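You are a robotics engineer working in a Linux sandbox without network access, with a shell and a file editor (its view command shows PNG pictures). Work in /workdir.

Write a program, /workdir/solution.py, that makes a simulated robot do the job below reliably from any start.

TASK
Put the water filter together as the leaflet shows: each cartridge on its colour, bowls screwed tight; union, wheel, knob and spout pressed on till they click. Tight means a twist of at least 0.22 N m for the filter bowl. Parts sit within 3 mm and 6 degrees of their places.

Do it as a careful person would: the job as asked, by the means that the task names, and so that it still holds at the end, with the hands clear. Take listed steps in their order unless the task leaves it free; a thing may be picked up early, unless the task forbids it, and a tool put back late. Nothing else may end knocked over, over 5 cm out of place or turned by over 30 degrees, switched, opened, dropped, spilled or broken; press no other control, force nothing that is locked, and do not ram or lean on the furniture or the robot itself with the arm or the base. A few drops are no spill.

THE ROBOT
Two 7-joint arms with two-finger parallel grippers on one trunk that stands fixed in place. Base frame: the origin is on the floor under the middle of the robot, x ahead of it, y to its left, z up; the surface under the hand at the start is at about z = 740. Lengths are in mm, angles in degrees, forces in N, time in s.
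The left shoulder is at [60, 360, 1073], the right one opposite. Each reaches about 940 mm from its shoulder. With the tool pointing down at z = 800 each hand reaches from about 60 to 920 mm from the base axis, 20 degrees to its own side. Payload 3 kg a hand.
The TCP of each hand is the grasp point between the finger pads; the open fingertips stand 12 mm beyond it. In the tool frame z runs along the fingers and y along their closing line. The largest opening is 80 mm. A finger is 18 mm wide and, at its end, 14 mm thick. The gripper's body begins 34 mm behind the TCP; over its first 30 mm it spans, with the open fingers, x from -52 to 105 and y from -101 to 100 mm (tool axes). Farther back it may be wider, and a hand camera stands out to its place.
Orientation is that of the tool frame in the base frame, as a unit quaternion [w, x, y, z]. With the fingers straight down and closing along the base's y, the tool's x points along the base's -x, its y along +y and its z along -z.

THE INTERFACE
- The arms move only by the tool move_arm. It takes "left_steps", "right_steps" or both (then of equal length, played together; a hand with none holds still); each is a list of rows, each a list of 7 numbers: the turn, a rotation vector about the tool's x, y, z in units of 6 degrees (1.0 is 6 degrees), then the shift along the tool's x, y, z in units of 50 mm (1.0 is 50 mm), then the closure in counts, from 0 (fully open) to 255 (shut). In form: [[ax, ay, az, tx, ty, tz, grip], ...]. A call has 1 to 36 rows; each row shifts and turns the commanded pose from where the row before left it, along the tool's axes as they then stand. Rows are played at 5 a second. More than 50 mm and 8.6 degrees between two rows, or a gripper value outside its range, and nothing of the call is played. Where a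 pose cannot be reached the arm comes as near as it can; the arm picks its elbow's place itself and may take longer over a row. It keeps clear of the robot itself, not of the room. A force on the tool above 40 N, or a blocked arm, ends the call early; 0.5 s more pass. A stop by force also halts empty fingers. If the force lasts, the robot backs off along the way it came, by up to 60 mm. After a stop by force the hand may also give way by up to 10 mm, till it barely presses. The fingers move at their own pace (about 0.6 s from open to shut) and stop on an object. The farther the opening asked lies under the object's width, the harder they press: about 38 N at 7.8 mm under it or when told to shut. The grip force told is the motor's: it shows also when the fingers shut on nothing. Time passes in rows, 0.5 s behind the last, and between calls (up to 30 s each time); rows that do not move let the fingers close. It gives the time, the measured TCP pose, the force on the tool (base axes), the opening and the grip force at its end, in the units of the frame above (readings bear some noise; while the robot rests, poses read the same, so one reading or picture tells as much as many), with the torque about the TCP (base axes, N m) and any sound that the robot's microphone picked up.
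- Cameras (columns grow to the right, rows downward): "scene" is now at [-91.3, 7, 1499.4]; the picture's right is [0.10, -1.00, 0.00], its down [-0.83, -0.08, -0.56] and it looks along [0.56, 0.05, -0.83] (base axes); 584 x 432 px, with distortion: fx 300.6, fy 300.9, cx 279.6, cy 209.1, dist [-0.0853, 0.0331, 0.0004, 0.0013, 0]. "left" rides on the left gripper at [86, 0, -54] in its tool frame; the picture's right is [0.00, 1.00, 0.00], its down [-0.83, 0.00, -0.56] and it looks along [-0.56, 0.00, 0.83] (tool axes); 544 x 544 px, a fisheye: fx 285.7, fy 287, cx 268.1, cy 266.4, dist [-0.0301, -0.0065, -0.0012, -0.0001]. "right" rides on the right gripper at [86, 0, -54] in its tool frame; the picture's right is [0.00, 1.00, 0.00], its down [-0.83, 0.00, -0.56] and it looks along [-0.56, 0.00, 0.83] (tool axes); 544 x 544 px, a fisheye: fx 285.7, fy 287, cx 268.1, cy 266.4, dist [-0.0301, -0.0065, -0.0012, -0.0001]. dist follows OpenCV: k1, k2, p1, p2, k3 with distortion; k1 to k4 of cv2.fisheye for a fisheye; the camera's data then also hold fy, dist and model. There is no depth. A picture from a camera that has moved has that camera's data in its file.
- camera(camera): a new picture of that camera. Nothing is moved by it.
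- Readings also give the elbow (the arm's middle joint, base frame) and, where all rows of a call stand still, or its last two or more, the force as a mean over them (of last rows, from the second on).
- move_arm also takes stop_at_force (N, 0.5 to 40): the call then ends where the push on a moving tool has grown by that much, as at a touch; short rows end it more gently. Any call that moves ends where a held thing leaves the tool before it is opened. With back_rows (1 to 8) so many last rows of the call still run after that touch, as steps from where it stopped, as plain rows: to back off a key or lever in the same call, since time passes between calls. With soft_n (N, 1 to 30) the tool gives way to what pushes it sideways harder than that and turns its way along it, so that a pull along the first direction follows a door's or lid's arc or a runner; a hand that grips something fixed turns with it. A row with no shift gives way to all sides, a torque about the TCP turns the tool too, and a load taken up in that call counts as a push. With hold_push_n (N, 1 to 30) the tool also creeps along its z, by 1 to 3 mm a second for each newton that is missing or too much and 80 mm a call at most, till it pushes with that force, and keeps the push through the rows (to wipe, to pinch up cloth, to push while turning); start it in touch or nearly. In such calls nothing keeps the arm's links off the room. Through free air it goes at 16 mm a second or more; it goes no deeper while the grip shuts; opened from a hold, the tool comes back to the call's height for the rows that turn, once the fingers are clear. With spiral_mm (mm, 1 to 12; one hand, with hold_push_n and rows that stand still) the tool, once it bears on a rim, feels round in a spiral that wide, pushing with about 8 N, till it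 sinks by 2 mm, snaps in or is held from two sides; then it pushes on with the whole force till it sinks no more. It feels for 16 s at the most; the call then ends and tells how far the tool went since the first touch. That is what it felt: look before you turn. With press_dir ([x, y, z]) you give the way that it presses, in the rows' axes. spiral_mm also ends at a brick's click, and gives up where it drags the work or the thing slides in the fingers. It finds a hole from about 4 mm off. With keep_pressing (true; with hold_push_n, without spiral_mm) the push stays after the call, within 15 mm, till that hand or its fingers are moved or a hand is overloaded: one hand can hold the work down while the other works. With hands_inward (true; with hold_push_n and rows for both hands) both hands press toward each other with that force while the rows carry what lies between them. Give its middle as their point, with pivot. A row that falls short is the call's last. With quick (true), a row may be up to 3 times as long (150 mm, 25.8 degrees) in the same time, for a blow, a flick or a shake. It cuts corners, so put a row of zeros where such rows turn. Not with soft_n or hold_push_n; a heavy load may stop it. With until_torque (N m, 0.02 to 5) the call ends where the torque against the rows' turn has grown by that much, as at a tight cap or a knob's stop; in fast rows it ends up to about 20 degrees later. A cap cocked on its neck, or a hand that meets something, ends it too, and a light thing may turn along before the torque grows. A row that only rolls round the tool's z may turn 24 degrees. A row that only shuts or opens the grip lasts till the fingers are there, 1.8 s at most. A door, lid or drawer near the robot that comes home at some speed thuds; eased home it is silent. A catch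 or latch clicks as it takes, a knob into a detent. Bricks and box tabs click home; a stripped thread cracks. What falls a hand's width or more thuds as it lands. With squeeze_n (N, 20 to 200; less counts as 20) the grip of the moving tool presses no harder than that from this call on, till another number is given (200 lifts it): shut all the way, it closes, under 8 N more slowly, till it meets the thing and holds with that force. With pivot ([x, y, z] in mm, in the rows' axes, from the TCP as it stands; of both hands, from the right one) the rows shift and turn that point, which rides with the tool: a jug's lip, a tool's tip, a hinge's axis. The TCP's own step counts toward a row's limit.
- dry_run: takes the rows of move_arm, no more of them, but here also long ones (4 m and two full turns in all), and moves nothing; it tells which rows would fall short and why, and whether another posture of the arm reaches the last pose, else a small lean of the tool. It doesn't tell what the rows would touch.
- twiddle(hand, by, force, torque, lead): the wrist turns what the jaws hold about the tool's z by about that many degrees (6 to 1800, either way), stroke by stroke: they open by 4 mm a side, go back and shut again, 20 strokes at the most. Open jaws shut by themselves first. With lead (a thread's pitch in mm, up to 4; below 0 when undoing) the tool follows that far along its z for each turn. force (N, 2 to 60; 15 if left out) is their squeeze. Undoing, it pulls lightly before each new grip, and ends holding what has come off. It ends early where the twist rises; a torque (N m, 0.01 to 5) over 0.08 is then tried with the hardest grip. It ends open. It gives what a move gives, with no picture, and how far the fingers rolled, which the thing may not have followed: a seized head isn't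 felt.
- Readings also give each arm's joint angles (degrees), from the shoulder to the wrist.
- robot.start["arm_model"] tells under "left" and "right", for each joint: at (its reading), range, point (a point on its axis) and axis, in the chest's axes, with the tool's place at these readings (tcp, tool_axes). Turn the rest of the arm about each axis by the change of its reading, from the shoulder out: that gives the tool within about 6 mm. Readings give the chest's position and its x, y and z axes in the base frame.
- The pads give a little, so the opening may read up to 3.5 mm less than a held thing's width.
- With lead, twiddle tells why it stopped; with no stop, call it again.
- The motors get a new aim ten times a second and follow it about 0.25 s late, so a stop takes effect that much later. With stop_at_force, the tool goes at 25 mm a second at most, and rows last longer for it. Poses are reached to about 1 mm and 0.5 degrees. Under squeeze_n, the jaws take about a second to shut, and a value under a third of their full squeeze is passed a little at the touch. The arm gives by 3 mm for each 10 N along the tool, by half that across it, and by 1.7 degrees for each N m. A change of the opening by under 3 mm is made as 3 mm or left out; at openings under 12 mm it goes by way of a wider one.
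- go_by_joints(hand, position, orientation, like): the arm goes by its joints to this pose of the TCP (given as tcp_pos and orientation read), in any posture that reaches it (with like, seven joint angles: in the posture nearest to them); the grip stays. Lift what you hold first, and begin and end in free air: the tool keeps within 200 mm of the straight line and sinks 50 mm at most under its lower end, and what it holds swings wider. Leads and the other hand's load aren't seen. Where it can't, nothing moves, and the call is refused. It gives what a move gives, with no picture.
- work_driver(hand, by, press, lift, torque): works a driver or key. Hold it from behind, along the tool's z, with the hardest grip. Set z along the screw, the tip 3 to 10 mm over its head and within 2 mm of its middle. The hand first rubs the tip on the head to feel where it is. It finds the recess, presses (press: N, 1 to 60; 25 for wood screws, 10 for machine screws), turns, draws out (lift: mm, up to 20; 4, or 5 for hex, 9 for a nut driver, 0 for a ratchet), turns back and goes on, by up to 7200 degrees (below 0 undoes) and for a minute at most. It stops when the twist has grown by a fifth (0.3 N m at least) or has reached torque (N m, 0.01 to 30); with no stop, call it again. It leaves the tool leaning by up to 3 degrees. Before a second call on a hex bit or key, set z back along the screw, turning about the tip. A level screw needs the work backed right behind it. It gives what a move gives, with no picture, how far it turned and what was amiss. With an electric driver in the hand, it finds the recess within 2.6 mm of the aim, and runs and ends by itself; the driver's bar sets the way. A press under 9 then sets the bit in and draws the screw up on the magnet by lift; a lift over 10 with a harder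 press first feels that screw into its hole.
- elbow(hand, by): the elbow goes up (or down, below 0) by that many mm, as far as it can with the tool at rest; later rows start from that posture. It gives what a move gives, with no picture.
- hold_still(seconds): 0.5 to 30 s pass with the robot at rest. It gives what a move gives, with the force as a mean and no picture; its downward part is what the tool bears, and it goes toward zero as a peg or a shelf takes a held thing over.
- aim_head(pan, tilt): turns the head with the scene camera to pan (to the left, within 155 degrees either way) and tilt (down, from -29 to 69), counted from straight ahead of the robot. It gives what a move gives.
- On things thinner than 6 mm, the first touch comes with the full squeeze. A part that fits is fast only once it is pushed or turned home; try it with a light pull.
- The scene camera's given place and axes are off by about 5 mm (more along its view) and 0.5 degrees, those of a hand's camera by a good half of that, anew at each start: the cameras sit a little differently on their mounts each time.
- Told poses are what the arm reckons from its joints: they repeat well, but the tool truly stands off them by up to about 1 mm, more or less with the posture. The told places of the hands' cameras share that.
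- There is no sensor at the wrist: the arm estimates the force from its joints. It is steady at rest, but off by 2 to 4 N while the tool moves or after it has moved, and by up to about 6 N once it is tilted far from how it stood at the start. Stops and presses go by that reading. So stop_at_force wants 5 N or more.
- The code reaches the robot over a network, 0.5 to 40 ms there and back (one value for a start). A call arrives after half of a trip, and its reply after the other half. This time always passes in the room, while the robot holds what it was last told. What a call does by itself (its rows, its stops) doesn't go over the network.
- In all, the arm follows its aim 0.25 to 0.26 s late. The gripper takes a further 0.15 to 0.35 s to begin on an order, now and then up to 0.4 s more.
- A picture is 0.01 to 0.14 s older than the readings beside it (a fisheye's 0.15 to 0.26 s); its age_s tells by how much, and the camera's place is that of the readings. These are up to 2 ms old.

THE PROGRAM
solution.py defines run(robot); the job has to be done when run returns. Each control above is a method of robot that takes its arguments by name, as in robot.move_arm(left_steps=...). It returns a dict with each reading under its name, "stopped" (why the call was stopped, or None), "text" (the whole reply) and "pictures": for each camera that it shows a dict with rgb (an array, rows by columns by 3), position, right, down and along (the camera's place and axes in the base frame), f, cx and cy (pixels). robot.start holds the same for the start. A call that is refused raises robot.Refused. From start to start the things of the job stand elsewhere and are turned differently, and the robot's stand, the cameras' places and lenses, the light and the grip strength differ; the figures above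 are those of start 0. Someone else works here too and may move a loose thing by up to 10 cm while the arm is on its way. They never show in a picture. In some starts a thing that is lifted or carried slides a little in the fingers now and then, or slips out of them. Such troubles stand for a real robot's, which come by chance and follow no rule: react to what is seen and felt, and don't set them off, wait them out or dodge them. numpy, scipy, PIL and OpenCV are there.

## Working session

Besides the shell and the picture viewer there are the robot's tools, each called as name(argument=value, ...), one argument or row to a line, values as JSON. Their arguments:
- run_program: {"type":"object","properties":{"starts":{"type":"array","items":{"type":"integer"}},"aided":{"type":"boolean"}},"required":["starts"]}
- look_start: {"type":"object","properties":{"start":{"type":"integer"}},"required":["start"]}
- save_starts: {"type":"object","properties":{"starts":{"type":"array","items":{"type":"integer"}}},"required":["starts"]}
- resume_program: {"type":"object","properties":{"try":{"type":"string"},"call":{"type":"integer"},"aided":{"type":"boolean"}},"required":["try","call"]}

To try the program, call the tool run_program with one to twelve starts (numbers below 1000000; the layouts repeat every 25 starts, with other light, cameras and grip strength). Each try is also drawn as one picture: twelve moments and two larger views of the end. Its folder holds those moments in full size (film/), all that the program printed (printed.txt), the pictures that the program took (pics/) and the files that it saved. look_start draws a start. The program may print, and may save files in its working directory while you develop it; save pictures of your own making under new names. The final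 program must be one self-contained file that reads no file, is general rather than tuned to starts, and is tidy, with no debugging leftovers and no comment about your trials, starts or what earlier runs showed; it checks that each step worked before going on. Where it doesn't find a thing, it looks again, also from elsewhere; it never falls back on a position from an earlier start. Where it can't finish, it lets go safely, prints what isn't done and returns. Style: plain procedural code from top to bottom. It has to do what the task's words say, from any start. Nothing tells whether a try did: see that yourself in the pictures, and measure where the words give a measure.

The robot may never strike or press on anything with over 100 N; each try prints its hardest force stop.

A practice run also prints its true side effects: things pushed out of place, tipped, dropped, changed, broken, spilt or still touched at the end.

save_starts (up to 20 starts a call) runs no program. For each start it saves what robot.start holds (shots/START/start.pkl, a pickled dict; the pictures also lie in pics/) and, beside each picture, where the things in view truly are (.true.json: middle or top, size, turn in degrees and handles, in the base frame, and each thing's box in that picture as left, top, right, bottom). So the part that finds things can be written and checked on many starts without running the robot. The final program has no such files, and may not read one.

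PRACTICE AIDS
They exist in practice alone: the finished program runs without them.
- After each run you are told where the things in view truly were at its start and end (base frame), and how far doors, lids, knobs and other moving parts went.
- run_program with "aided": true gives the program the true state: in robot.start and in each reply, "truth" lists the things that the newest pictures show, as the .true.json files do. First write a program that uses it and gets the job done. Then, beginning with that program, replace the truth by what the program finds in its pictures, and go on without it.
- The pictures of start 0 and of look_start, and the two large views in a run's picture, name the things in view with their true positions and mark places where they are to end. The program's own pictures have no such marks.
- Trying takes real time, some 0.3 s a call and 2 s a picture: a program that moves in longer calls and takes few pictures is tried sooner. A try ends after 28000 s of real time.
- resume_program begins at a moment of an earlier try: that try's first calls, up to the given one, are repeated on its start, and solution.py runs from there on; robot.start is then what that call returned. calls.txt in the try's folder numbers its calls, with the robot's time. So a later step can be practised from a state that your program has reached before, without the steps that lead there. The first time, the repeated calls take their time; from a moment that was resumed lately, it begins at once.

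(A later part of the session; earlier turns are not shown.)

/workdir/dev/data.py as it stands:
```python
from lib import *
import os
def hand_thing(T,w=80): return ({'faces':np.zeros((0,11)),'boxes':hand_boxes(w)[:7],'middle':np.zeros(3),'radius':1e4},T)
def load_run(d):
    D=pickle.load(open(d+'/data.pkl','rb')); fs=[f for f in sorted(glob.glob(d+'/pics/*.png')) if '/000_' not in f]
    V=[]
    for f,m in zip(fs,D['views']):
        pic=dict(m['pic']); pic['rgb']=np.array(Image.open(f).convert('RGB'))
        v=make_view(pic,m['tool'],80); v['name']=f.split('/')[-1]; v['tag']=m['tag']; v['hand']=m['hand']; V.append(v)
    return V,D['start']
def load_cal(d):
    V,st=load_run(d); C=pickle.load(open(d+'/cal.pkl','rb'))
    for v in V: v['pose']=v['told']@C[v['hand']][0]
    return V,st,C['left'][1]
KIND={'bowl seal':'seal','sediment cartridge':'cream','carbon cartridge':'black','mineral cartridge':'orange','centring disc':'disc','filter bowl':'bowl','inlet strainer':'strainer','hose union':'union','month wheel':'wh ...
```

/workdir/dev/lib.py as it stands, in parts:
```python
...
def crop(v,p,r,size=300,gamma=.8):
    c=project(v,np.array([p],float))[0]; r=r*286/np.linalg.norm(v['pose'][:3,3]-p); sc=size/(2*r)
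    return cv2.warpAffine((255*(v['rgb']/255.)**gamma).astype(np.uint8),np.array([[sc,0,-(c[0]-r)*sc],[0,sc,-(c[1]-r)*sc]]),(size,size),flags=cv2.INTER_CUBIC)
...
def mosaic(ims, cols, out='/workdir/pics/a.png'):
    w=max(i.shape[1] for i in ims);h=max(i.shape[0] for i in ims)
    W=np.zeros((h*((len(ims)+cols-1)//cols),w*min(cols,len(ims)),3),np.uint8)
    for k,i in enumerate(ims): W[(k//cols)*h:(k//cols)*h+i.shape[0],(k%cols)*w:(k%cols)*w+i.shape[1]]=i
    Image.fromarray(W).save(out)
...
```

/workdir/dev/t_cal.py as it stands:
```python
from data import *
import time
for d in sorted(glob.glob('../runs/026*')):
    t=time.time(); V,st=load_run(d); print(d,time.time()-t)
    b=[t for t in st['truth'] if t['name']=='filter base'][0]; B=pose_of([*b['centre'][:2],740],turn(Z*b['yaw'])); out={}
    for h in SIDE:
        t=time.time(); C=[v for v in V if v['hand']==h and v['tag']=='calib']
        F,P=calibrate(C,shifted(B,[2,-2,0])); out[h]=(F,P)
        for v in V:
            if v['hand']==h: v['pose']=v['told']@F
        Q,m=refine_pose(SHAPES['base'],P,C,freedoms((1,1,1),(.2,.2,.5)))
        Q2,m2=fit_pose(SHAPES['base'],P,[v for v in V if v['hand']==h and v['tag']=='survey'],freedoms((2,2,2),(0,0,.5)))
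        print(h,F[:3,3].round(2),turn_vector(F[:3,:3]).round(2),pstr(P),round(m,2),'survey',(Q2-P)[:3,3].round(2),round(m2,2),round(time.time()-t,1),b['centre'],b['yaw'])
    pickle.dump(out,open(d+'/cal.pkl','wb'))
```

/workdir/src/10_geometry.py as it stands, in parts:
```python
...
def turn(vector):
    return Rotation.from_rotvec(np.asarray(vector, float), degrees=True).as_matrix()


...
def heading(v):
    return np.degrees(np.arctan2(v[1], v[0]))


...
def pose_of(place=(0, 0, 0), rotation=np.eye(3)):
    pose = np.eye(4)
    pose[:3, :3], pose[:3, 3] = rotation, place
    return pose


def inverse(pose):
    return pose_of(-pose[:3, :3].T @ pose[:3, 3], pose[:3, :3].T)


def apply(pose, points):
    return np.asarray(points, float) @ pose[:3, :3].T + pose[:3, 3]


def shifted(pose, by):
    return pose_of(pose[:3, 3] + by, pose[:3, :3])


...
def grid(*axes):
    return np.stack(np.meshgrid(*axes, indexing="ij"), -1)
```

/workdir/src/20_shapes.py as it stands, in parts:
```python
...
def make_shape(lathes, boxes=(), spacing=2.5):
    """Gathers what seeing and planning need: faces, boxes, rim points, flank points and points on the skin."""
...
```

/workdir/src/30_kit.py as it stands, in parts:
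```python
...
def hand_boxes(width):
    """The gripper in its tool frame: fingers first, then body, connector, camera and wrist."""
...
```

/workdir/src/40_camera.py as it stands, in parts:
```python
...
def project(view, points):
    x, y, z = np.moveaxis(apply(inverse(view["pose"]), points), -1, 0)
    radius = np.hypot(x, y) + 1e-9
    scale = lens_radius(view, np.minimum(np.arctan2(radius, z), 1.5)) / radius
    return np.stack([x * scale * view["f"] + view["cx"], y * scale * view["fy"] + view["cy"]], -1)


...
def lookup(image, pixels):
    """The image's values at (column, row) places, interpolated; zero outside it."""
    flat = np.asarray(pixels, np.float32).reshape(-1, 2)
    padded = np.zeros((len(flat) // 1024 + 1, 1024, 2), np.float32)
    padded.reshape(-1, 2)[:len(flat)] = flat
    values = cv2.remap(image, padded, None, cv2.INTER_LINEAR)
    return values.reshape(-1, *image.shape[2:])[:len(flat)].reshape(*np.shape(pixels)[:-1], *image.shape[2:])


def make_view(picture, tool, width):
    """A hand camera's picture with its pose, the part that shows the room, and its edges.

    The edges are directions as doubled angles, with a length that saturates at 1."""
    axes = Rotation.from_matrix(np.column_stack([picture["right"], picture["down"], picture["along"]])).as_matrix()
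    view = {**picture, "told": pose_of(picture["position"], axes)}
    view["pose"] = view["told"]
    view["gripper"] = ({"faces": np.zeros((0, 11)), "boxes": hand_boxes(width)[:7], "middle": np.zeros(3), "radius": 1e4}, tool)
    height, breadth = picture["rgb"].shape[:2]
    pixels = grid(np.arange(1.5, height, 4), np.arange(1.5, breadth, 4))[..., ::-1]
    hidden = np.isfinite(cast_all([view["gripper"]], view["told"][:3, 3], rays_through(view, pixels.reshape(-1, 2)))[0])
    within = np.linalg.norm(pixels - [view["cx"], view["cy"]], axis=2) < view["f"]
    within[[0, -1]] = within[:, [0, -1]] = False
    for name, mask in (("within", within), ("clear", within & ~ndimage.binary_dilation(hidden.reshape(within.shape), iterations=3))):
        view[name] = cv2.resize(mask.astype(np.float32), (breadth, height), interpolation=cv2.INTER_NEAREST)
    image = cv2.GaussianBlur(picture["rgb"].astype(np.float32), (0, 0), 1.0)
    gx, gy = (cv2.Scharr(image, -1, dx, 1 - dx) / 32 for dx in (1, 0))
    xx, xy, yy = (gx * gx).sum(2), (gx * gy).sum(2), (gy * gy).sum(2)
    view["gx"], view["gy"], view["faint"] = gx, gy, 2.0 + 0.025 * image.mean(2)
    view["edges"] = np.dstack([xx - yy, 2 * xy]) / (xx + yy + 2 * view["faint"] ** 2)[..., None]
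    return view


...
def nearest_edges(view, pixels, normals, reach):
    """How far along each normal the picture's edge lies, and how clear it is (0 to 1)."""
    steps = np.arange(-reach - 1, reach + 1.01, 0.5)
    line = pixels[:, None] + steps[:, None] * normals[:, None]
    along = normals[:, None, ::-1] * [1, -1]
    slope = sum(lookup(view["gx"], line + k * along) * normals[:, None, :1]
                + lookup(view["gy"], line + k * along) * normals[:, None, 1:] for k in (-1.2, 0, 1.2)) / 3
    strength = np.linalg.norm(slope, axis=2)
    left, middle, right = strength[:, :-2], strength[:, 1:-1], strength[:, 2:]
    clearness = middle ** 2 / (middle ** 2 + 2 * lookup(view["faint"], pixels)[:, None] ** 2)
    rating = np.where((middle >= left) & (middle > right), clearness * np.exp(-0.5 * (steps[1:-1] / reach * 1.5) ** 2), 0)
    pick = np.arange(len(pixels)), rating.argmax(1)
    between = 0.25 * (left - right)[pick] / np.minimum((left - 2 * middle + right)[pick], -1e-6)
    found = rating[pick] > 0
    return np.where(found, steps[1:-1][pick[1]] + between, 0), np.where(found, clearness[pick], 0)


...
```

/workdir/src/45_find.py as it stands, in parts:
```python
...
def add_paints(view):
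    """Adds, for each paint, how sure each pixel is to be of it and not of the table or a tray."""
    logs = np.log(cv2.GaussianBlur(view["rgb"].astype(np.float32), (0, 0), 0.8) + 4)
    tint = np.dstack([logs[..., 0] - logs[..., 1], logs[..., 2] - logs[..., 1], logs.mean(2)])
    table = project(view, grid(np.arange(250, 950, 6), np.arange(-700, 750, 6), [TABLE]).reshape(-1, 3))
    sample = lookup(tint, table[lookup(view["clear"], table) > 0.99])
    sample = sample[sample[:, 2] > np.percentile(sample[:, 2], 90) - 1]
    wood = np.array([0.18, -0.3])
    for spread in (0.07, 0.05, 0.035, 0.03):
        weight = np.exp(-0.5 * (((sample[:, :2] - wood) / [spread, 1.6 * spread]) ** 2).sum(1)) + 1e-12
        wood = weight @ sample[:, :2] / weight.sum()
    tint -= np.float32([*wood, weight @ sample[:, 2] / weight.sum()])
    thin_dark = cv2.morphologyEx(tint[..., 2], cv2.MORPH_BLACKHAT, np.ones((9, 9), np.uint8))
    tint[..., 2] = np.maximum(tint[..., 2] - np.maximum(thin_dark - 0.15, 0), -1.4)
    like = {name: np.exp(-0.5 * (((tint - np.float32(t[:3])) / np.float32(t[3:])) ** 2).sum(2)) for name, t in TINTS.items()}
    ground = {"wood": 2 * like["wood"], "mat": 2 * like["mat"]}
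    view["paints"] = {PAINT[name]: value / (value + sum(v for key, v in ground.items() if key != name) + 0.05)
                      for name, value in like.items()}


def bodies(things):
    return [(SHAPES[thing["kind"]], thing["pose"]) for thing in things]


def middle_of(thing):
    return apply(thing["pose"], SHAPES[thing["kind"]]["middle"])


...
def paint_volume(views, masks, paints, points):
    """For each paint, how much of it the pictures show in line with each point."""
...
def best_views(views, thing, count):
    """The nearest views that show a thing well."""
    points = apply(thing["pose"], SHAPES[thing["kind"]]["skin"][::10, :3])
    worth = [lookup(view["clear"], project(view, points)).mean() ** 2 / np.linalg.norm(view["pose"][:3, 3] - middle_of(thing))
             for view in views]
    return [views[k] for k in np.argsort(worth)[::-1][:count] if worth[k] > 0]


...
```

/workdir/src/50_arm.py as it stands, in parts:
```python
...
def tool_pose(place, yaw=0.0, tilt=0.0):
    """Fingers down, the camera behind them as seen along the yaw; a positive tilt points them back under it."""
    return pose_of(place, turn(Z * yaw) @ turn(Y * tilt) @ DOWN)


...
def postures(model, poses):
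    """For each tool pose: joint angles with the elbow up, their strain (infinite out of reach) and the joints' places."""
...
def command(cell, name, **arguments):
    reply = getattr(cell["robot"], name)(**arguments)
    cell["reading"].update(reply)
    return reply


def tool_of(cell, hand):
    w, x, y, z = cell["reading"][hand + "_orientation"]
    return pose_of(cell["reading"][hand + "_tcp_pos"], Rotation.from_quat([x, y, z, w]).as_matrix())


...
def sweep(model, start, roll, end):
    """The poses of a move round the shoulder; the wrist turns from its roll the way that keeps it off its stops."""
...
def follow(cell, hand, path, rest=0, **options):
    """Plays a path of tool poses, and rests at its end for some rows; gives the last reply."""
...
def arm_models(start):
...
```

```bash
cd /workdir; python - <<'E'
import re
p='src/40_camera.py'; s=open(p).read()
s=s.replace('''    """The image's values at (column, row) places, interpolated; zero outside it."""''','''    """The image's values at (column, row) places, interpolated; zero outside it. Bytes count from 0 to 1."""''')
s=s.replace('''    values = cv2.remap(image, padded, None, cv2.INTER_LINEAR)
''','''    values = cv2.remap(image, padded, None, cv2.INTER_LINEAR) / np.float32(255 if image.dtype == np.uint8 else 1)
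''')
s=s.replace("cv2.resize(mask.astype(np.float32), (breadth","cv2.resize(np.uint8(255 * mask), (breadth")
s=s.replace('''    view["gx"], view["gy"], view["faint"] = gx, gy, 2.0 + 0.025 * image.mean(2)''','''    view["image"], view["faint"] = image, 2.0 + 0.025 * image.mean(2)''')
s=s.replace('''    steps = np.arange(-reach - 1, reach + 1.01, 0.5)
    line = pixels[:, None] + steps[:, None] * normals[:, None]
    along = normals[:, None, ::-1] * [1, -1]
    slope = sum(lookup(view["gx"], line + k * along) * normals[:, None, :1]
                + lookup(view["gy"], line + k * along) * normals[:, None, 1:] for k in (-1.2, 0, 1.2)) / 3
    strength = np.linalg.norm(slope, axis=2)
''','''    steps = np.arange(-reach - 2, reach + 2.01, 0.5)
    across, along = pixels[:, None] + steps[:, None] * normals[:, None], normals[:, None, ::-1] * [1, -1]
    profile = sum(lookup(view["image"], across + k * along) for k in (-1.3, 0, 1.3)) / 3
    steps, strength = steps[2:-2], np.linalg.norm(profile[:, 4:] - profile[:, :-4], axis=2) / 2
''')
open(p,'w').write(s)
p='src/45_find.py'; s=open(p).read()
s=s.replace('''    view["paints"] = {PAINT[name]: value / (value + sum(v for key, v in ground.items() if key != name) + 0.05)
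''','''    view["paints"] = {PAINT[name]: np.uint8(255 * value / (value + sum(v for key, v in ground.items() if key != name) + 0.05))
''')
open(p,'w').write(s)
E
python -c "
import pickle;s=pickle.load(open('/workdir/shots/0/start.pkl','rb'));import numpy as np;m=s['arm_model']['left'];print({k:(np.round(v,1).tolist() if k in('point','range','tcp','at') else '') for k,v in m.items()})"
cd dev; time python t_cal.py
```

```text
{'at': [6.5, 2.1, 2.4, 118.4, -0.1, 59.5, 9.1], 'range': [[-164.0, 164.0], [-99.0, 99.0], [-164.0, 164.0], [6.0, 174.0], [-164.0, 164.0], [-33.0, 179.0], [-209.0, 119.0]], 'point': [[60.0, 360.0, 0.0], [60.0, 360.0, 0.0], [71.3, 358.7, 315.8], [152.7, 345.9, 312.8], [520.9, 287.6, 189.1], [520.9, 287.6, 189.1], [607.8, 273.8, 82.1]], 'axis': '', 'slides': '', 'tcp': [607.8, 273.7, -17.9], 'tool_axes': ''}
../runs/026_start100 1.3521766662597656
left [ 0.21 -3.99 -0.5 ] [-0.26 -0.07  0.32] [435.5   46.18 740.77] z=[-0.001  0.002  1.   ] yaw=12.54 0.7 survey [-0.29 -0.31 -1.07] 0.57 1.2 [435.0, 46.0, 770.0] 13.0
right [0.1  1.19 0.95] [-0.03  0.34  0.05] [434.83  46.29 740.61] z=[-0.002 -0.002  1.   ] yaw=12.74 0.67 survey [-0.19 -0.48 -0.47] 0.65 1.1 [435.0, 46.0, 770.0] 13.0
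../runs/026_start101 1.4173147678375244
left [ 0.4  -0.47  1.09] [-0.14  0.18  0.03] [469.43  67.59 740.8 ] z=[-0.002  0.001  1.   ] yaw=8.46 0.73 survey [-0.33 -0.4  -0.81] 0.65 1.1 [470.0, 67.0, 770.0] 9.0
right [-0.65 -1.35 -3.09] [-0.25 -0.02  0.1 ] [470.43  67.78 740.2 ] z=[-0.001 -0.     1.   ] yaw=8.35 0.71 survey [ 0.98 -0.1  -0.41] 0.65 1.0 [470.0, 67.0, 770.0] 9.0
../runs/026_start102 1.2268524169921875
left [-4.49 -0.43  7.69] [-0.16  0.43  0.11] [436.15 141.7  740.62] z=[0.002 0.001 1.   ] yaw=171.56 0.71 survey [-0.19  0.01 -0.15] 0.59 1.1 [436.0, 142.0, 770.0] 171.0
right [-2.19 -0.9  -2.28] [ 0.    0.06 -0.08] [435.81 141.4  740.01] z=[0.001 0.002 1.   ] yaw=171.21 0.7 survey [ 0.06 -0.31 -0.11] 0.65 1.1 [436.0, 142.0, 770.0] 171.0
../runs/026_start103 1.2627196311950684
left [-0.58 -1.22 -7.72] [ 0.03  0.12 -0.06] [529.87  80.8  740.47] z=[-0. -0.  1.] yaw=160.25 0.72 survey [-0.04  0.11 -0.75] 0.64 1.2 [530.0, 81.0, 770.0] 160.0
right [-1.97  0.02 -3.41] [ 0.16 -0.3  -0.12] [530.19  83.03 740.97] z=[-0.002 -0.001  1.   ] yaw=160.30 0.7 survey [ 0.19 -0.1  -0.08] 0.56 1.1 [530.0, 81.0, 770.0] 160.0
real	0m14.922s
user	0m20.879s
sys	0m0.546s
```

```bash
cd /workdir; cat > src/55_room.py <<'E'
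# ---------------------------------------------------------------------------
# The room as a map of heights, and moves that keep above it.
# ---------------------------------------------------------------------------

PITCH = 2.0
FLOOR_PLAN = grid(np.arange(0, 1200, PITCH), np.arange(-900, 1000, PITCH), [TABLE])[:, :, 0]
MARGINS = PITCH * np.arange(9)
HEADROOM = 20.0
PARKING = {"left": tool_pose([320, 680, 1130], 10), "right": tool_pose([380, -560, 1130], -10)}


def cells_of(points):
    index = np.round((points[..., :2] - FLOOR_PLAN[0, 0, :2]) / PITCH).astype(int)
    return index[..., 0].clip(0, FLOOR_PLAN.shape[0] - 1), index[..., 1].clip(0, FLOOR_PLAN.shape[1] - 1)


def height_map(things):
    heights = np.zeros(FLOOR_PLAN.shape[:2], np.float32)
    for shape, pose in bodies(things):
        points = apply(pose, shape["skin"][:, :3])
        np.maximum.at(heights, cells_of(points), points[:, 2])
    return cv2.morphologyEx(heights, cv2.MORPH_CLOSE, np.ones((5, 5), np.uint8))


def relief_of(cell, apart=()):
    """The heights of the room without some things, once for each margin kept round what stands on the ground."""
    levels = [np.maximum(height_map(thing for thing in cell["things"] if not among(thing, apart)), cell["clutter"])]
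    for k in range(1, len(MARGINS)):
        levels.append(cv2.dilate(levels[-1], cv2.getStructuringElement((cv2.MORPH_RECT, cv2.MORPH_CROSS)[k % 2], (3, 3))) + PITCH / 2)
    return np.maximum(np.array(levels), cell["ground"])


def hand_skin(shut, opened):
    """Points on the fingers, all through their way between two openings, and points on the rest of the hand."""
    boxes = hand_boxes(opened)
    swept = [(np.minimum(a[0], b[0]), np.maximum(a[1], b[1]), a[2]) for a, b in zip(hand_boxes(shut)[:6], boxes)]
    return [make_shape([], part)["skin"][:, :3] for part in (swept, boxes[6:])]


def clearances(relief, poses, points):
    """For each tool pose, the margin that these points of the hand keep from the room; below 0 where they meet it."""
    found = []
    for pose in poses:
        placed = apply(pose, points)
        rows, columns = cells_of(placed)
        near = relief[-1][rows, columns] > placed[:, 2]
        found.append((relief[:, rows[near], columns[near]] <= placed[near, 2]).all(1).sum())
    return PITCH * (np.array(found) - 1)


def at_least(pose, height):
    return shifted(pose, Z * max(0, height - pose[2, 3]))


def safe_height(cell, hand, poses):
    """The height of the TCP at which the hand and its load pass over everything at these poses."""
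    load = cell["held"][hand]
    points = hand_skin(cell["opening"][hand], max(cell["opening"][hand], cell["reading"][hand + "_width"]))
    points = np.vstack(points + ([apply(load["grasp"], SHAPES[load["kind"]]["skin"][:, :3])] if load else []))
    heights = relief_of(cell)[-1]
    placed = [apply(pose, points) for pose in poses]
    return HEADROOM + max(pose[2, 3] + (heights[cells_of(own)] - own[:, 2]).max() for pose, own in zip(poses, placed))


def travel(cell, hand, goal, rest=0):
    """Up as far as needed, across, and straight down to the goal; the other hand makes room first."""
    other = "left" if hand == "right" else "right"
    if goal is not PARKING[hand] and np.linalg.norm(tool_of(cell, other)[:3, 3] - PARKING[other][:3, 3]) > 30:
        travel(cell, other, PARKING[other])
    model, start, roll = cell["arms"][hand], tool_of(cell, hand), cell["reading"][hand + "_joint angles"][6]
    height = safe_height(cell, hand, [start, *sweep(model, start, roll, goal)])
    up, over = at_least(start, height), at_least(goal, height)
    path = line(start, up) + sweep(model, up, roll, over) + line(over, goal)
    return follow(cell, hand, path, rest)


E
cat > src/60_look.py <<'E'
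# ---------------------------------------------------------------------------
# Looking round the table.
# ---------------------------------------------------------------------------

def take_view(cell, hand):
    picture = command(cell, "camera", camera=hand)["pictures"][hand]
    view = make_view(picture, tool_of(cell, hand), cell["reading"][hand + "_width"])
    view["hand"], view["pose"] = hand, view["told"] @ cell["mounts"][hand]
    add_paints(view)
    return view


def view_from(cell, hand, pose):
    """A picture from this tool pose, or from as far above it as the room demands."""
    travel(cell, hand, at_least(pose, safe_height(cell, hand, [pose])), rest=4)
    return take_view(cell, hand)


E
python - <<'E'
p='/workdir/src/45_find.py'; s=open(p).read()
s=s.replace('''def middle_of(thing):''','''def among(thing, things):
    return any(thing is other for other in things)


def middle_of(thing):''')
open(p,'w').write(s)
E
cat > solution.py <<'E'
import sys; sys.path.insert(0,'/workdir/dev')
from lib import *
import time
LOG=open('log.txt','a')
def log(*a): print(*a,file=LOG,flush=True)
def run(robot):
    flat=np.zeros(FLOOR_PLAN.shape[:2],np.float32)
    cell={'robot':robot,'reading':dict(robot.start),'opening':{'left':80,'right':80},'held':{'left':None,'right':None},'mounts':{h:np.eye(4) for h in SIDE},
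          'arms':arm_models(robot.start),'things':[],'clutter':flat,'ground':flat+1010}
    out={'start':{k:v for k,v in robot.start.items() if k!='pictures'},'views':[]}
    b=[t for t in robot.start['truth'] if t['name']=='filter base'][0]['centre']
    def shot(h,g,tag):
        v=view_from(cell,h,g); r=cell['reading']; a,s,_=postures(cell['arms'][h],[g]); t=tool_of(cell,h)
        log(h,g[:3,3].round(),'err',np.linalg.norm(t[:3,3]-g[:3,3]).round(1),np.round(r[h+'_joint angles']),s.round(1),r['time_s'],r['stopped'],time.strftime('%X'))
        out['views'].append({'hand':h,'tag':tag,'tool':t,'truth':r['truth'],'pic':{k:x for k,x in r['pictures'][h].items() if k!='rgb'}})
        if abs(r[h+'_joint angles'][2])>12:
            r=command(cell,'elbow',hand=h,by=150); log('   elbow',np.round(r[h+'_joint angles']),r['time_s'],r['stopped'],np.linalg.norm(tool_of(cell,h)[:3,3]-t[:3,3]).round(1))
    for h in ('right','left'):
        s=SIDE[h]
        for x,y,tilt in ((420,440,25),(440,110,25),(640,110,15)): shot(h,tool_pose([x,s*y,1060],0,tilt),'high')
    cell['ground']=flat+870; cell['clutter']=np.float32(np.clip(740+(FLOOR_PLAN[...,0]-b[0]-190)*1.73,0,1005)*(np.abs(FLOOR_PLAN[...,1]-b[1])<400))
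    for h in ('left','right'):
        s=SIDE[h]; az=heading(np.array(b)-cell['arms'][h]['shoulder'])
        for roll,tilt in ((60,0),(-10,0),(-45,25),(-45,-25),(-80,0),(-150,0)):
            shot(h,tool_pose([b[0],b[1],908],az+s*roll,tilt),'calib')
        xs=np.linspace(max(330,b[0]-190),b[0]+110,3)
        for k,y in enumerate((210,360,510)):
            for x in xs[::(-1,1)[k%2]]: shot(h,tool_pose([x,b[1]+s*y,930],0,np.interp(x,[400,750],[25,5])),'survey')
    pickle.dump(out,open('data.pkl','wb'))
E
```

```text
(no output)
```

run_program(
  starts=[100,105,106,112],
  aided=true,
)

```text
start 100: the program ran to its end; ended at 148 s after 93 calls; force stops 0; side effects: none; picture: runs/027_start100/film.png
truly, at the start (base frame, mm): filter base middle [435.0, 46.0, 770.0], turned 13.0 degrees; bowl seal middle [380.0, 313.0, 758.0], turned -90.0 degrees; sediment cartridge middle [439.0, 487.0, 790.0], turned 30.0 degrees; centring disc middle [264.0, 472.0, 751.0], turned 90.0 degrees; bowl seal middle [465.0, 313.0, 758.0], turned -90.0 degrees; carbon cartridge middle [589.0, 564.0, 759.0], turned -6.0 degrees; centring disc middle [253.0, 306.0, 751.0], turned 122.0 degrees; bowl seal middle [550.0, 313.0, 758.0], turned -90.0 degrees; mineral cartridge middle [446.0, 415.0, 790.0], turned 8.0 degrees; centring disc middle [593.0, 395.0, 759.0], turned 167.0 degrees; inlet strainer middle [608.0, 303.0, 756.0], turned 114.0 degrees; filter bowl middle [577.0, -206.0, 776.0], turned -103.0 degrees; filter bowl middle [436.0, -302.0, 776.0], turned 120.0 degrees; filter bowl middle [291.0, -168.0, 776.0], turned -32.0 degrees; hose union middle [364.0, 442.0, 764.0], turned -62.0 degrees; month wheel middle [483.0, -377.0, 753.0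], turned 153.0 degrees
truly, at the end (base frame, mm): filter base middle [435.0, 46.0, 770.0], turned 13.0 degrees; bowl seal middle [380.0, 313.0, 758.0], turned -90.0 degrees; sediment cartridge middle [439.0, 487.0, 790.0], turned 30.0 degrees; centring disc middle [264.0, 472.0, 751.0], turned 90.0 degrees; bowl seal middle [465.0, 313.0, 758.0], turned -90.0 degrees; carbon cartridge middle [589.0, 564.0, 759.0], turned -6.0 degrees; centring disc middle [253.0, 306.0, 751.0], turned 122.0 degrees; bowl seal middle [550.0, 313.0, 758.0], turned -90.0 degrees; mineral cartridge middle [446.0, 415.0, 790.0], turned 8.0 degrees; centring disc middle [593.0, 395.0, 759.0], turned 167.0 degrees; inlet strainer middle [608.0, 303.0, 756.0], turned 114.0 degrees; filter bowl middle [577.0, -206.0, 776.0], turned -103.0 degrees; filter bowl middle [436.0, -302.0, 776.0], turned 120.0 degrees; filter bowl middle [291.0, -168.0, 776.0], turned -32.0 degrees; hose union middle [364.0, 442.0, 764.0], turned -62.0 degrees; month wheel middle [483.0, -377.0, 753.0], turned 153.0 degrees

start 105: the program ran to its end; ended at 157 s after 97 calls; force stops 0; side effects: none; picture: runs/027_start105/film.png
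truly, at the start (base frame, mm): filter base middle [698.0, 4.0, 770.0], turned -144.0 degrees; bowl seal middle [604.0, 270.0, 758.0], turned -97.0 degrees; sediment cartridge middle [541.0, 444.0, 790.0], turned -66.0 degrees; centring disc middle [825.0, 358.0, 759.0], turned -90.0 degrees; bowl seal middle [689.0, 260.0, 758.0], turned -97.0 degrees; carbon cartridge middle [797.0, 505.0, 758.0], turned -9.0 degrees; centring disc middle [717.0, 394.0, 759.0], turned 64.0 degrees; bowl seal middle [773.0, 250.0, 758.0], turned -97.0 degrees; mineral cartridge middle [529.0, 376.0, 790.0], turned 18.0 degrees; centring disc middle [706.0, 463.0, 751.0], turned -177.0 degrees; inlet strainer middle [588.0, 192.0, 747.0], turned -6.0 degrees; filter bowl middle [807.0, -220.0, 776.0], turned -82.0 degrees; filter bowl middle [570.0, -249.0, 777.0], turned -168.0 degrees; filter bowl middle [635.0, -420.0, 775.0], turned -50.0 degrees; hose union middle [529.0, 239.0, 764.0], turned -83.0 degrees; month wheel middle [677.0, -359.0, 756.0], turned 172.0 degrees
truly, at the end (base frame, mm): filter base middle [698.0, 4.0, 770.0], turned -144.0 degrees; bowl seal middle [604.0, 270.0, 758.0], turned -97.0 degrees; sediment cartridge middle [541.0, 444.0, 790.0], turned -66.0 degrees; centring disc middle [825.0, 358.0, 759.0], turned -90.0 degrees; bowl seal middle [689.0, 260.0, 758.0], turned -97.0 degrees; carbon cartridge middle [797.0, 505.0, 758.0], turned -9.0 degrees; centring disc middle [717.0, 394.0, 759.0], turned 64.0 degrees; bowl seal middle [773.0, 250.0, 758.0], turned -97.0 degrees; mineral cartridge middle [529.0, 376.0, 790.0], turned 18.0 degrees; centring disc middle [706.0, 463.0, 751.0], turned -177.0 degrees; inlet strainer middle [588.0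, 192.0, 747.0], turned -6.0 degrees; filter bowl middle [807.0, -220.0, 776.0], turned -82.0 degrees; filter bowl middle [570.0, -249.0, 777.0], turned -168.0 degrees; filter bowl middle [635.0, -420.0, 775.0], turned -50.0 degrees; hose union middle [529.0, 239.0, 764.0], turned -83.0 degrees; month wheel middle [677.0, -359.0, 756.0], turned 172.0 degrees

start 106: the program ran to its end; ended at 159 s after 102 calls; force stops 0; side effects: none; picture: runs/027_start106/film.png
truly, at the start (base frame, mm): filter base middle [542.0, -27.0, 770.0], turned -85.0 degrees; bowl seal middle [423.0, 223.0, 758.0], turned -92.0 degrees; sediment cartridge middle [513.0, 372.0, 790.0], turned -92.0 degrees; centring disc middle [660.0, 318.0, 751.0], turned -64.0 degrees; bowl seal middle [508.0, 220.0, 758.0], turned -92.0 degrees; carbon cartridge middle [590.0, 347.0, 790.0], turned -162.0 degrees; centring disc middle [450.0, 297.0, 759.0], turned 165.0 degrees; bowl seal middle [593.0, 217.0, 758.0], turned -92.0 degrees; mineral cartridge middle [347.0, 194.0, 790.0], turned 107.0 degrees; centring disc middle [452.0, 382.0, 759.0], turned 21.0 degrees; inlet strainer middle [306.0, 346.0, 747.0], turned -88.0 degrees; filter bowl middle [529.0, -296.0, 777.0], turned 79.0 degrees; filter bowl middle [600.0, -450.0, 776.0], turned -174.0 degrees; filter bowl middle [355.0, -428.0, 777.0], turned 84.0 degrees; hose union middle [322.0, 438.0, 757.0], turned -46.0 degrees; month wheel middle [393.0, -227.0, 756.0], turned 42.0 degrees
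truly, at the end (base frame, mm): filter base middle [542.0, -27.0, 770.0], turned -85.0 degrees; bowl seal middle [423.0, 223.0, 758.0], turned -92.0 degrees; sediment cartridge middle [513.0, 372.0, 790.0], turned -92.0 degrees; centring disc middle [660.0, 318.0, 751.0], turned -64.0 degrees; bowl seal middle [508.0, 220.0, 758.0], turned -92.0 degrees; carbon cartridge middle [590.0, 347.0, 790.0], turned -162.0 degrees; centring disc middle [450.0, 297.0, 759.0], turned 165.0 degrees; bowl seal middle [593.0, 217.0, 758.0], turned -92.0 degrees; mineral cartridge middle [347.0, 194.0, 790.0], turned 107.0 degrees; centring disc middle [452.0, 382.0, 759.0], turned 21.0 degrees; inlet strainer middle [306.0, 346.0, 747.0], turned -88.0 degrees; filter bowl middle [529.0, -296.0, 777.0], turned 79.0 degrees; filter bowl middle [600.0, -450.0, 776.0], turned -174.0 degrees; filter bowl middle [355.0, -428.0, 777.0], turned 84.0 degrees; hose union middle [322.0, 438.0, 757.0], turned -46.0 degrees; month wheel middle [393.0, -227.0, 756.0], turned 42.0 degrees

start 112: the program ran to its end; ended at 149 s after 97 calls; force stops 0; side effects: none; picture: runs/027_start112/film.png
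truly, at the start (base frame, mm): filter base middle [327.0, -40.0, 770.0], turned -78.0 degrees; bowl seal middle [380.0, 213.0, 758.0], turned -90.0 degrees; sediment cartridge middle [305.0, 466.0, 758.0], turned 8.0 degrees; centring disc middle [402.0, 312.0, 759.0], turned 5.0 degrees; bowl seal middle [465.0, 213.0, 758.0], turned -90.0 degrees; carbon cartridge middle [663.0, 387.0, 758.0], turned 95.0 degrees; centring disc middle [281.0, 152.0, 752.0], turned -20.0 degrees; bowl seal middle [550.0, 213.0, 758.0], turned -90.0 degrees; mineral cartridge middle [522.0, 390.0, 790.0], turned 15.0 degrees; centring disc middle [575.0, 280.0, 759.0], turned -172.0 degrees; inlet strainer middle [343.0, 156.0, 756.0], turned -69.0 degrees; filter bowl middle [548.0, -473.0, 775.0], turned -135.0 degrees; filter bowl middle [420.0, -474.0, 775.0], turned -164.0 degrees; filter bowl middle [432.0, -381.0, 776.0], turned -171.0 degrees; hose union middle [276.0, 243.0, 764.0], turned 48.0 degrees; month wheel middle [358.0, -335.0, 756.0], turned -80.0 degrees
truly, at the end (base frame, mm): filter base middle [327.0, -40.0, 770.0], turned -78.0 degrees; bowl seal middle [380.0, 213.0, 758.0], turned -90.0 degrees; sediment cartridge middle [305.0, 466.0, 758.0], turned 8.0 degrees; centring disc middle [402.0, 312.0, 759.0], turned 5.0 degrees; bowl seal middle [465.0, 213.0, 758.0], turned -90.0 degrees; carbon cartridge middle [663.0, 387.0, 758.0], turned 95.0 degrees; centring disc middle [281.0, 152.0, 752.0], turned -20.0 degrees; bowl seal middle [550.0, 213.0, 758.0], turned -90.0 degrees; mineral cartridge middle [522.0, 390.0, 790.0], turned 15.0 degrees; centring disc middle [575.0, 280.0, 759.0], turned -172.0 degrees; inlet strainer middle [343.0,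 156.0, 756.0], turned -69.0 degrees; filter bowl middle [548.0, -473.0, 775.0], turned -135.0 degrees; filter bowl middle [420.0, -474.0, 775.0], turned -164.0 degrees; filter bowl middle [432.0, -381.0, 776.0], turned -171.0 degrees; hose union middle [276.0, 243.0, 764.0], turned 48.0 degrees; month wheel middle [358.0, -335.0, 756.0], turned -80.0 degrees
```

```bash
cd /workdir; cut -c1-130 runs/027_start105/log.txt | head -42; for s in 100 106 112; do head -1 runs/027_start$s/log.txt | awk '{print $NF}'; grep -v elbow runs/027_start$s/log.txt | tail -1 | awk '{print $NF}'; done
```

```text
right [ 420. -440. 1060.] err 0.4 [ -0. -15. -10. 134.  -6.  86.  -7.] [0.] 7.2 None 04:29:53
right [ 440. -110. 1060.] err 0.4 [ 18.  -2.  11. 120.  12.  84.  24.] [0.] 11.1 None 04:29:56
right [ 640. -110. 1060.] err 1.0 [15. 24.  8. 85.  2. 85. 22.] [0.] 14.1 None 04:29:58
left [ 420.  440. 1060.] err 1.4 [ -6. -15.  -4. 134.  -5.  85.  -8.] [0.] 21.6 None 04:30:03
left [ 440.  110. 1060.] err 0.4 [ 12.  -2.  16. 120.  12.  84.  24.] [0.] 25.4 None 04:30:06
   elbow [ 12.  -2.  16. 120.  12.  84.  24.] 26.5 None 0.0
left [ 640.  110. 1060.] err 0.5 [11. 25. 13. 84.  0. 85. 24.] [0.] 29.3 None 04:30:09
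   elbow [11. 25. 13. 84.  0. 85. 24.] 30.3 None 0.0
left [698.   4. 908.] err 0.7 [24. 42.  6. 80. -5. 58. 62.] [0.] 33.3 None 04:30:12
left [698.   4. 908.] err 0.5 [ 16.  44.  18.  80. -14.  59.  -2.] [0.] 37.1 None 04:30:15
   elbow [ 16.  44.  18.  80. -14.  59.  -2.] 38.2 None 0.0
left [698.   4. 908.] err 0.7 [ 28.  65.  14.  40. -28.  97. -36.] [0.] 41.6 None 04:30:18
   elbow [ 28.  65.  14.  40. -28.  97. -36.] 42.6 None 0.1
left [698.   4. 908.] err 0.3 [ -5.  43.  37.  98.  -8.  30. -47.] [0.] 45.8 None 04:30:22
   elbow [ 10.  37.  20.  98.  14.  30. -61.] 47.2 None 0.5
left [698.   4. 908.] err 0.8 [ 20.  43.  13.  80. -10.  58. -75.] [0.] 50.6 None 04:30:25
   elbow [ 20.  43.  13.  80. -10.  58. -75.] 51.7 None 0.0
left [698.   4. 908.] err 1.1 [  11.   45.   25.   80.  -20.   60. -139.] [0.] 55.3 None 04:30:29
   elbow [  18.   43.   15.   80.  -12.   58. -144.] 56.5 None 0.6
left [808. 214. 930.] err 0.9 [ 19.  54. -15.  56.  14.  76.   6.] [0.] 63.2 None 04:30:35
   elbow [ 19.  54. -15.  56.  14.  76.   6.] 64.2 None 0.1
left [658. 214. 930.] err 0.6 [ 30.  27. -19. 102.  12.  62.   6.] [0.] 66.8 None 04:30:38
   elbow [ 30.  27. -19. 102.  12.  62.   6.] 67.8 None 0.0
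left [508. 214. 930.] err 1.4 [ 34.   9. -18. 128.   9.  63.  11.] [0.] 70.4 None 04:30:41
   elbow [ 34.   9. -18. 128.   9.  63.  11.] 71.5 None 0.0
left [508. 364. 930.] err 0.2 [ 24.   6. -25. 132.   2.  62.  -2.] [0.] 74.1 None 04:30:44
   elbow [ 24.   6. -25. 132.   2.  62.  -2.] 75.1 None 0.1
left [658. 364. 930.] err 0.3 [ 23.  25. -26. 106.  12.  61.  -8.] [0.] 77.7 None 04:30:47
   elbow [ 23.  25. -26. 106.  12.  61.  -8.] 78.7 None 0.0
left [808. 364. 930.] err 0.4 [ 12.  51. -21.  64.  16.  74.  -7.] [0.] 81.3 None 04:30:50
   elbow [ 2. 49. -4. 63.  3. 73. -2.] 82.7 None 1.0
left [808. 514. 930.] err 1.1 [ -8.  54.  -6.  56.   4.  75. -13.] [0.] 85.3 None 04:30:53
left [658. 514. 930.] err 0.8 [ -7.  26.  -8. 102.   1.  62. -15.] [0.] 88.1 None 04:30:56
left [508. 514. 930.] err 0.7 [ -7.   9. -10. 128.  -5.  62. -14.] [0.] 90.9 None 04:30:58
right [698.   4. 908.] err 2.7 [27. 44.  4. 78. -4. 58. 62.] [0.] 100.8 None 04:31:05
right [698.   4. 908.] err 0.9 [ 18.  44.  16.  78. -13.  59.  -4.] [0.] 104.7 None 04:31:08
   elbow [ 18.  44.  16.  78. -13.  59.  -4.] 105.7 None 0.1
right [698.   4. 908.] err 1.1 [ 30.  68.  12.  33. -26.  99. -37.] [0.] 109.1 None 04:31:12
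right [698.   4. 908.] err 0.7 [ -2.  42.  34.  97.  -5.  30. -50.] [0.] 112.5 None 04:31:15
   elbow [ 12.  38.  18.  96.  16.  31. -62.] 113.9 None 0.3
right [698.   4. 908.] err 1.1 [ 22.  44.  11.  78.  -9.  59. -76.] [0.] 117.3 None 04:31:18
right [698.   4. 908.] err 0.8 [  14.   45.   22.   78.  -18.   60. -141.] [0.] 121.2 None 04:31:21
04:29:53
04:31:43
04:29:53
04:31:46
04:29:53
04:31:42
```

```bash
cd /workdir/dev; sed -i "s#sorted(glob.glob('../runs/026\*'))#sys.argv[1:]#" t_cal.py; python t_cal.py ../runs/027* | cut -c1-140
cat > /tmp/a.py <<'E'
import sys; sys.path.insert(0,'/workdir/dev')
from data import *
ims=[]
for d in sorted(glob.glob('/workdir/runs/027*')):
    V,st,B=load_cal(d); S=[v for v in V if v['tag']=='survey']
    t=[t for t in st['truth'] if 'strainer' in t['name']][0]; c=np.array(t['centre'])
    for v in best_views(S,{'kind':'strainer','pose':pose_of(c-16*Z)},4): ims.append(crop(v,c,45,200))
    c=np.mean([t['centre'] for t in st['truth'] if 'seal' in t['name']],0)+[0,80,0]
    for v in best_views(S,{'kind':'strainer','pose':pose_of(c-16*Z)},2): ims.append(crop(v,c,120,200))
mosaic(ims,6)
E
python /tmp/a.py
```

```text
../runs/027_start100 1.8814005851745605
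left [-0.03 -4.28 -0.29] [-0.28  0.04  0.09] [435.46  46.27 740.52] z=[-0.     0.002  1.   ] yaw=12.79 0.7 survey [ 0.48 -0.39 -0.75] 0.64 1
right [0.05 1.09 1.01] [-0.04  0.34  0.06] [434.9   46.35 740.54] z=[-0.002 -0.001  1.   ] yaw=12.73 0.68 survey [-0.42 -0.63 -0.  ] 0.72 1.
../runs/027_start105 2.00441312789917
left [ 0.32  0.24 -0.24] [ 0.1   0.09 -0.3 ] [696.72   3.41 740.42] z=[0.003 0.004 1.   ] yaw=-144.20 0.74 survey [ 1.12 -0.31 -0.07] 0.68 1
right [ 0.23 -0.97 -4.18] [-0.33 -0.03 -0.12] [697.97   4.12 740.11] z=[0.002 0.003 1.   ] yaw=-144.48 0.73 survey [-0.05  0.2  -0.75] 0.61 
../runs/027_start106 1.8293232917785645
left [2.69 0.27 5.09] [ 0.2   0.28 -0.07] [542.1  -27.48 740.78] z=[0.    0.002 1.   ] yaw=-84.42 0.72 survey [ 0.43 -0.01  0.06] 0.71 1.1 [
right [0.54 0.31 1.34] [ 0.06  0.29 -0.1 ] [541.11 -27.39 740.19] z=[-0.     0.003  1.   ] yaw=-84.48 0.71 survey [-0.4  -0.53 -0.25] 0.62 1
../runs/027_start112 1.7471177577972412
left [-3.41  1.39 -1.77] [ 0.    0.34 -0.25] [326.64 -40.16 740.69] z=[0.    0.001 1.   ] yaw=-77.51 0.72 survey [ 0.15 -0.26 -0.77] 0.73 1.
right [ 1.47 -2.02 -0.58] [-0.11  0.13  0.14] [326.83 -38.91 740.57] z=[-0.     0.001  1.   ] yaw=-77.46 0.72 survey [-0.15 -0.42  0.36] 0.7
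```

View /workdir/pics/a.png

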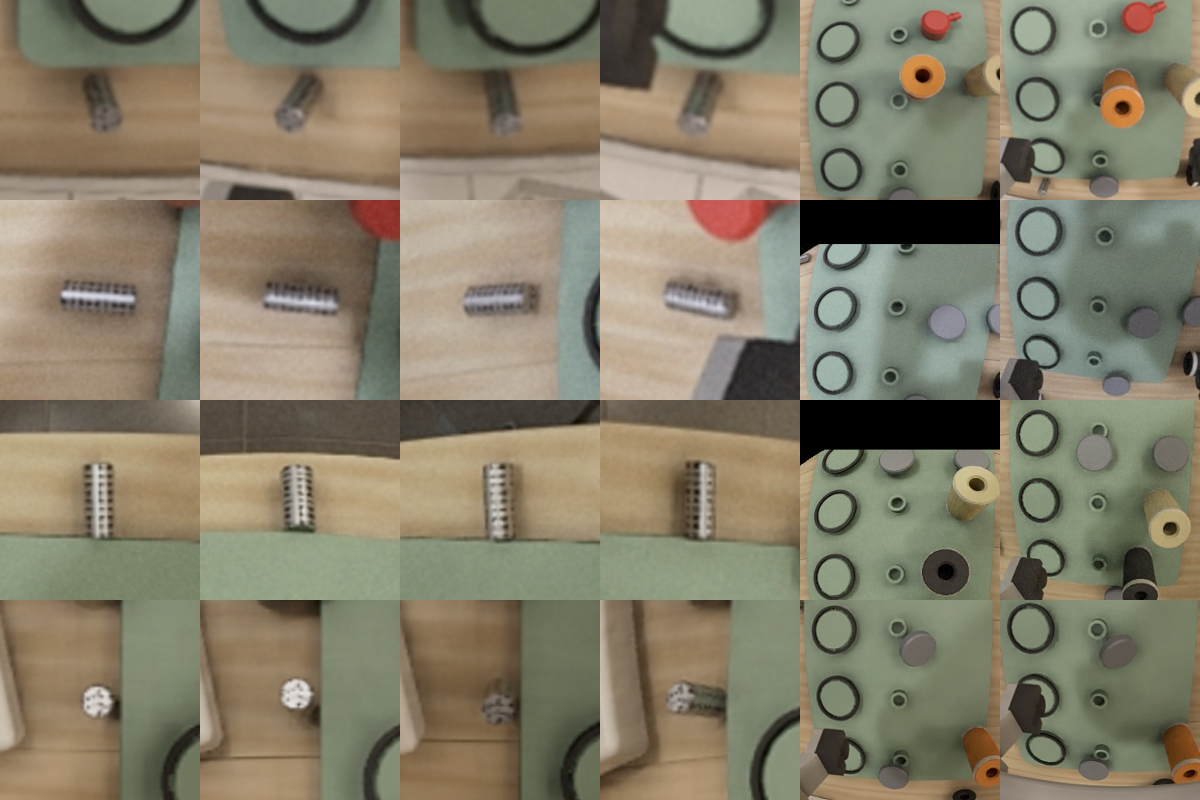

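```bash
cd /workdir/dev; cat >> data.py <<'E'
def ortho(V,centre,yaw,half,z,step=1.0,k=5):
    g=grid(np.arange(-half[0],half[0],step),np.arange(-half[1],half[1],step),[0.])[:,:,0]; P=apply(pose_of([*centre[:2],z],turn(Z*yaw)),g)
    C=[];W=[]
    for v in V:
        px=project(v,P); C.append(lookup(v['image'],px)); W.append(lookup(v['clear'],px)/((P-v['pose'][:3,3])**2).sum(-1))
    C=np.array(C);W=np.array(W); o=np.argsort(-W,0)[:k]
    return np.median(np.take_along_axis(C,o[...,None],0),0).clip(0,255).astype(np.uint8)
E
cat > /tmp/a.py <<'E'
import sys; sys.path.insert(0,'/workdir/dev')
from data import *
ims=[];ims2=[]
for d in sorted(glob.glob('/workdir/runs/027*')):
    V,st,B=load_cal(d); S=[v for v in V if v['tag']!='calib']
    for v in S: add_paints(v)
    P=FLOOR_PLAN+8*Z; m=paint_volume(S,[v['clear'] for v in S],[PAINT['mat']],P)[PAINT['mat']]
    lab,n=ndimage.label(ndimage.binary_opening(m>0.3,iterations=2)); sz=np.bincount(lab.ravel()); seals=np.array([t['centre'] for t in st['truth'] if 'seal' in t['name']])
    for k in np.argsort(-sz)[1:3]:
        (cx,cy),(a,b),ang=cv2.minAreaRect(FLOOR_PLAN[lab==k][:,:2].astype(np.float32))
        if a<b: a,b,ang=b,a,ang+90
        ang=(ang+90)%180-90; T=pose_of([cx,cy,740],turn(Z*ang))
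        print(d[-3:],round(cx),round(cy),round(a),round(b),round(ang,1),apply(inverse(T),seals)[:,:2].round().tolist() if cy>0 else '',np.sort(sz)[-5:-1])
        (ims if cy>0 else ims2).append(ortho(S,[cx,cy],ang,(190,130),761))
mosaic(ims+ims2,4)
E
python /tmp/a.py
```

```text
100 436 -245 316 238 0.0  [  426   431 14924 15655]
100 435 385 318 238 0.0 [[-55.0, -72.0], [30.0, -72.0], [115.0, -72.0]] [  426   431 14924 15655]
105 675 -296 318 237 -4.3  [  363   366 14430 14672]
105 666 334 317 237 -6.7 [[-54.0, -71.0], [32.0, -71.0], [116.0, -71.0]] [  363   366 14430 14672]
106 484 -343 318 238 -4.8  [  388   399 13830 15207]
106 481 291 318 238 -2.1 [[-55.0, -70.0], [30.0, -70.0], [115.0, -70.0]] [  388   399 13830 15207]
112 434 -344 316 236 0.0  [  418   427 15183 15440]
112 434 285 316 238 0.0 [[-54.0, -72.0], [31.0, -72.0], [116.0, -72.0]] [  418   427 15183 15440]
```

View /workdir/pics/a.png

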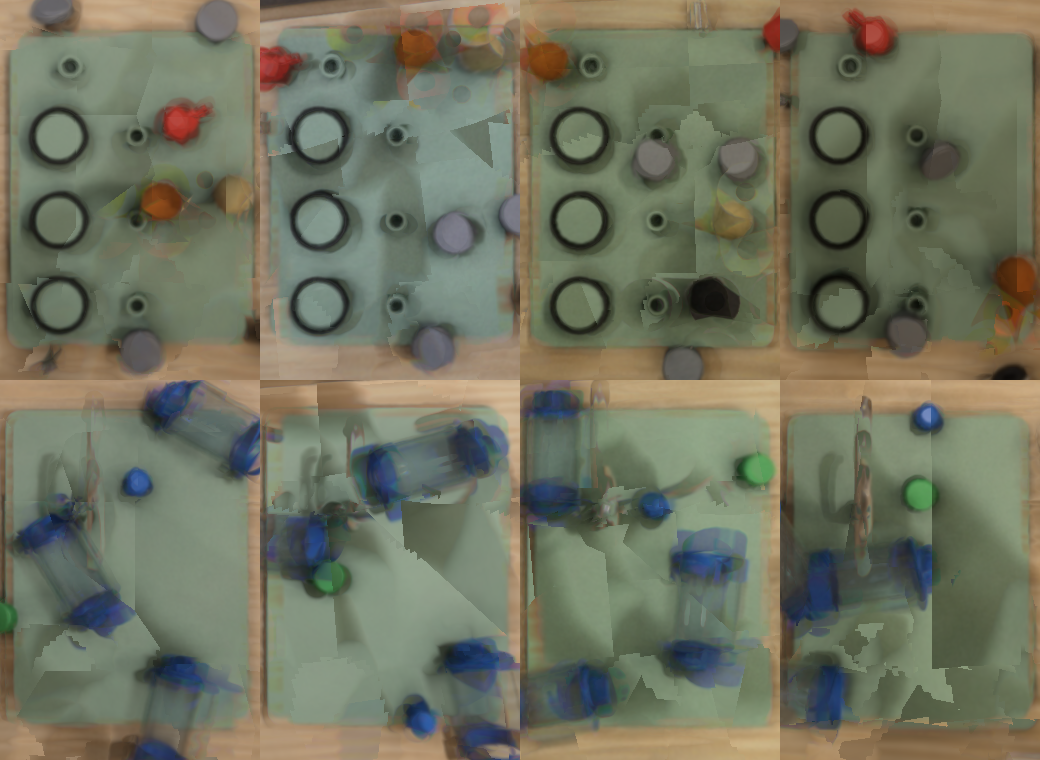

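```bash
cd /workdir/dev; cat > /tmp/a.py <<'E'
import sys; sys.path.insert(0,'/workdir/dev')
from data import *
ims=[]
for d in sorted(glob.glob('/workdir/runs/027*'))[:3]:
    V,st,B=load_cal(d); S=[v for v in V if v['tag']=='survey']
    T={'100':(436,-245,0),'105':(675,-296,-4.3),'106':(484,-343,-4.8)}[d[-3:]]; c=apply(pose_of([*T[:2],740],turn(Z*T[2])),[-60,-47,70])
    t=[t for t in st['truth'] if 'strainer' in t['name']][0]
    for c,r in ((c,90),(np.array(t['centre']),70)):
      v=best_views(S,{'kind':'strainer','pose':pose_of(c-16*Z)},2)[1]; add_paints(v)
      L=np.log(cv2.GaussianBlur(v['rgb'].astype(np.float32),(0,0),.7)+8)
      tex=np.sqrt(np.maximum((cv2.GaussianBlur(L*L,(0,0),1.5)-cv2.GaussianBlur(L,(0,0),1.5)**2).mean(2),0))
      k=np.ones((9,9),np.uint8); Lm=L.mean(2); hat=cv2.GaussianBlur(cv2.morphologyEx(Lm,cv2.MORPH_CLOSE,k)-cv2.morphologyEx(Lm,cv2.MORPH_OPEN,k),(0,0),1)
      ims.append(crop(v,c,r,170))
      for m in (v['paints'][PAINT['metal']]/255,tex**2/(tex**2+.1**2),hat**2/(hat**2+.3**2)):
        ims.append(crop({**v,'rgb':np.dstack([m*255]*3)},c,r,170,1))
mosaic(ims,8)
E
python /tmp/a.py
```

```text
(no output)
```

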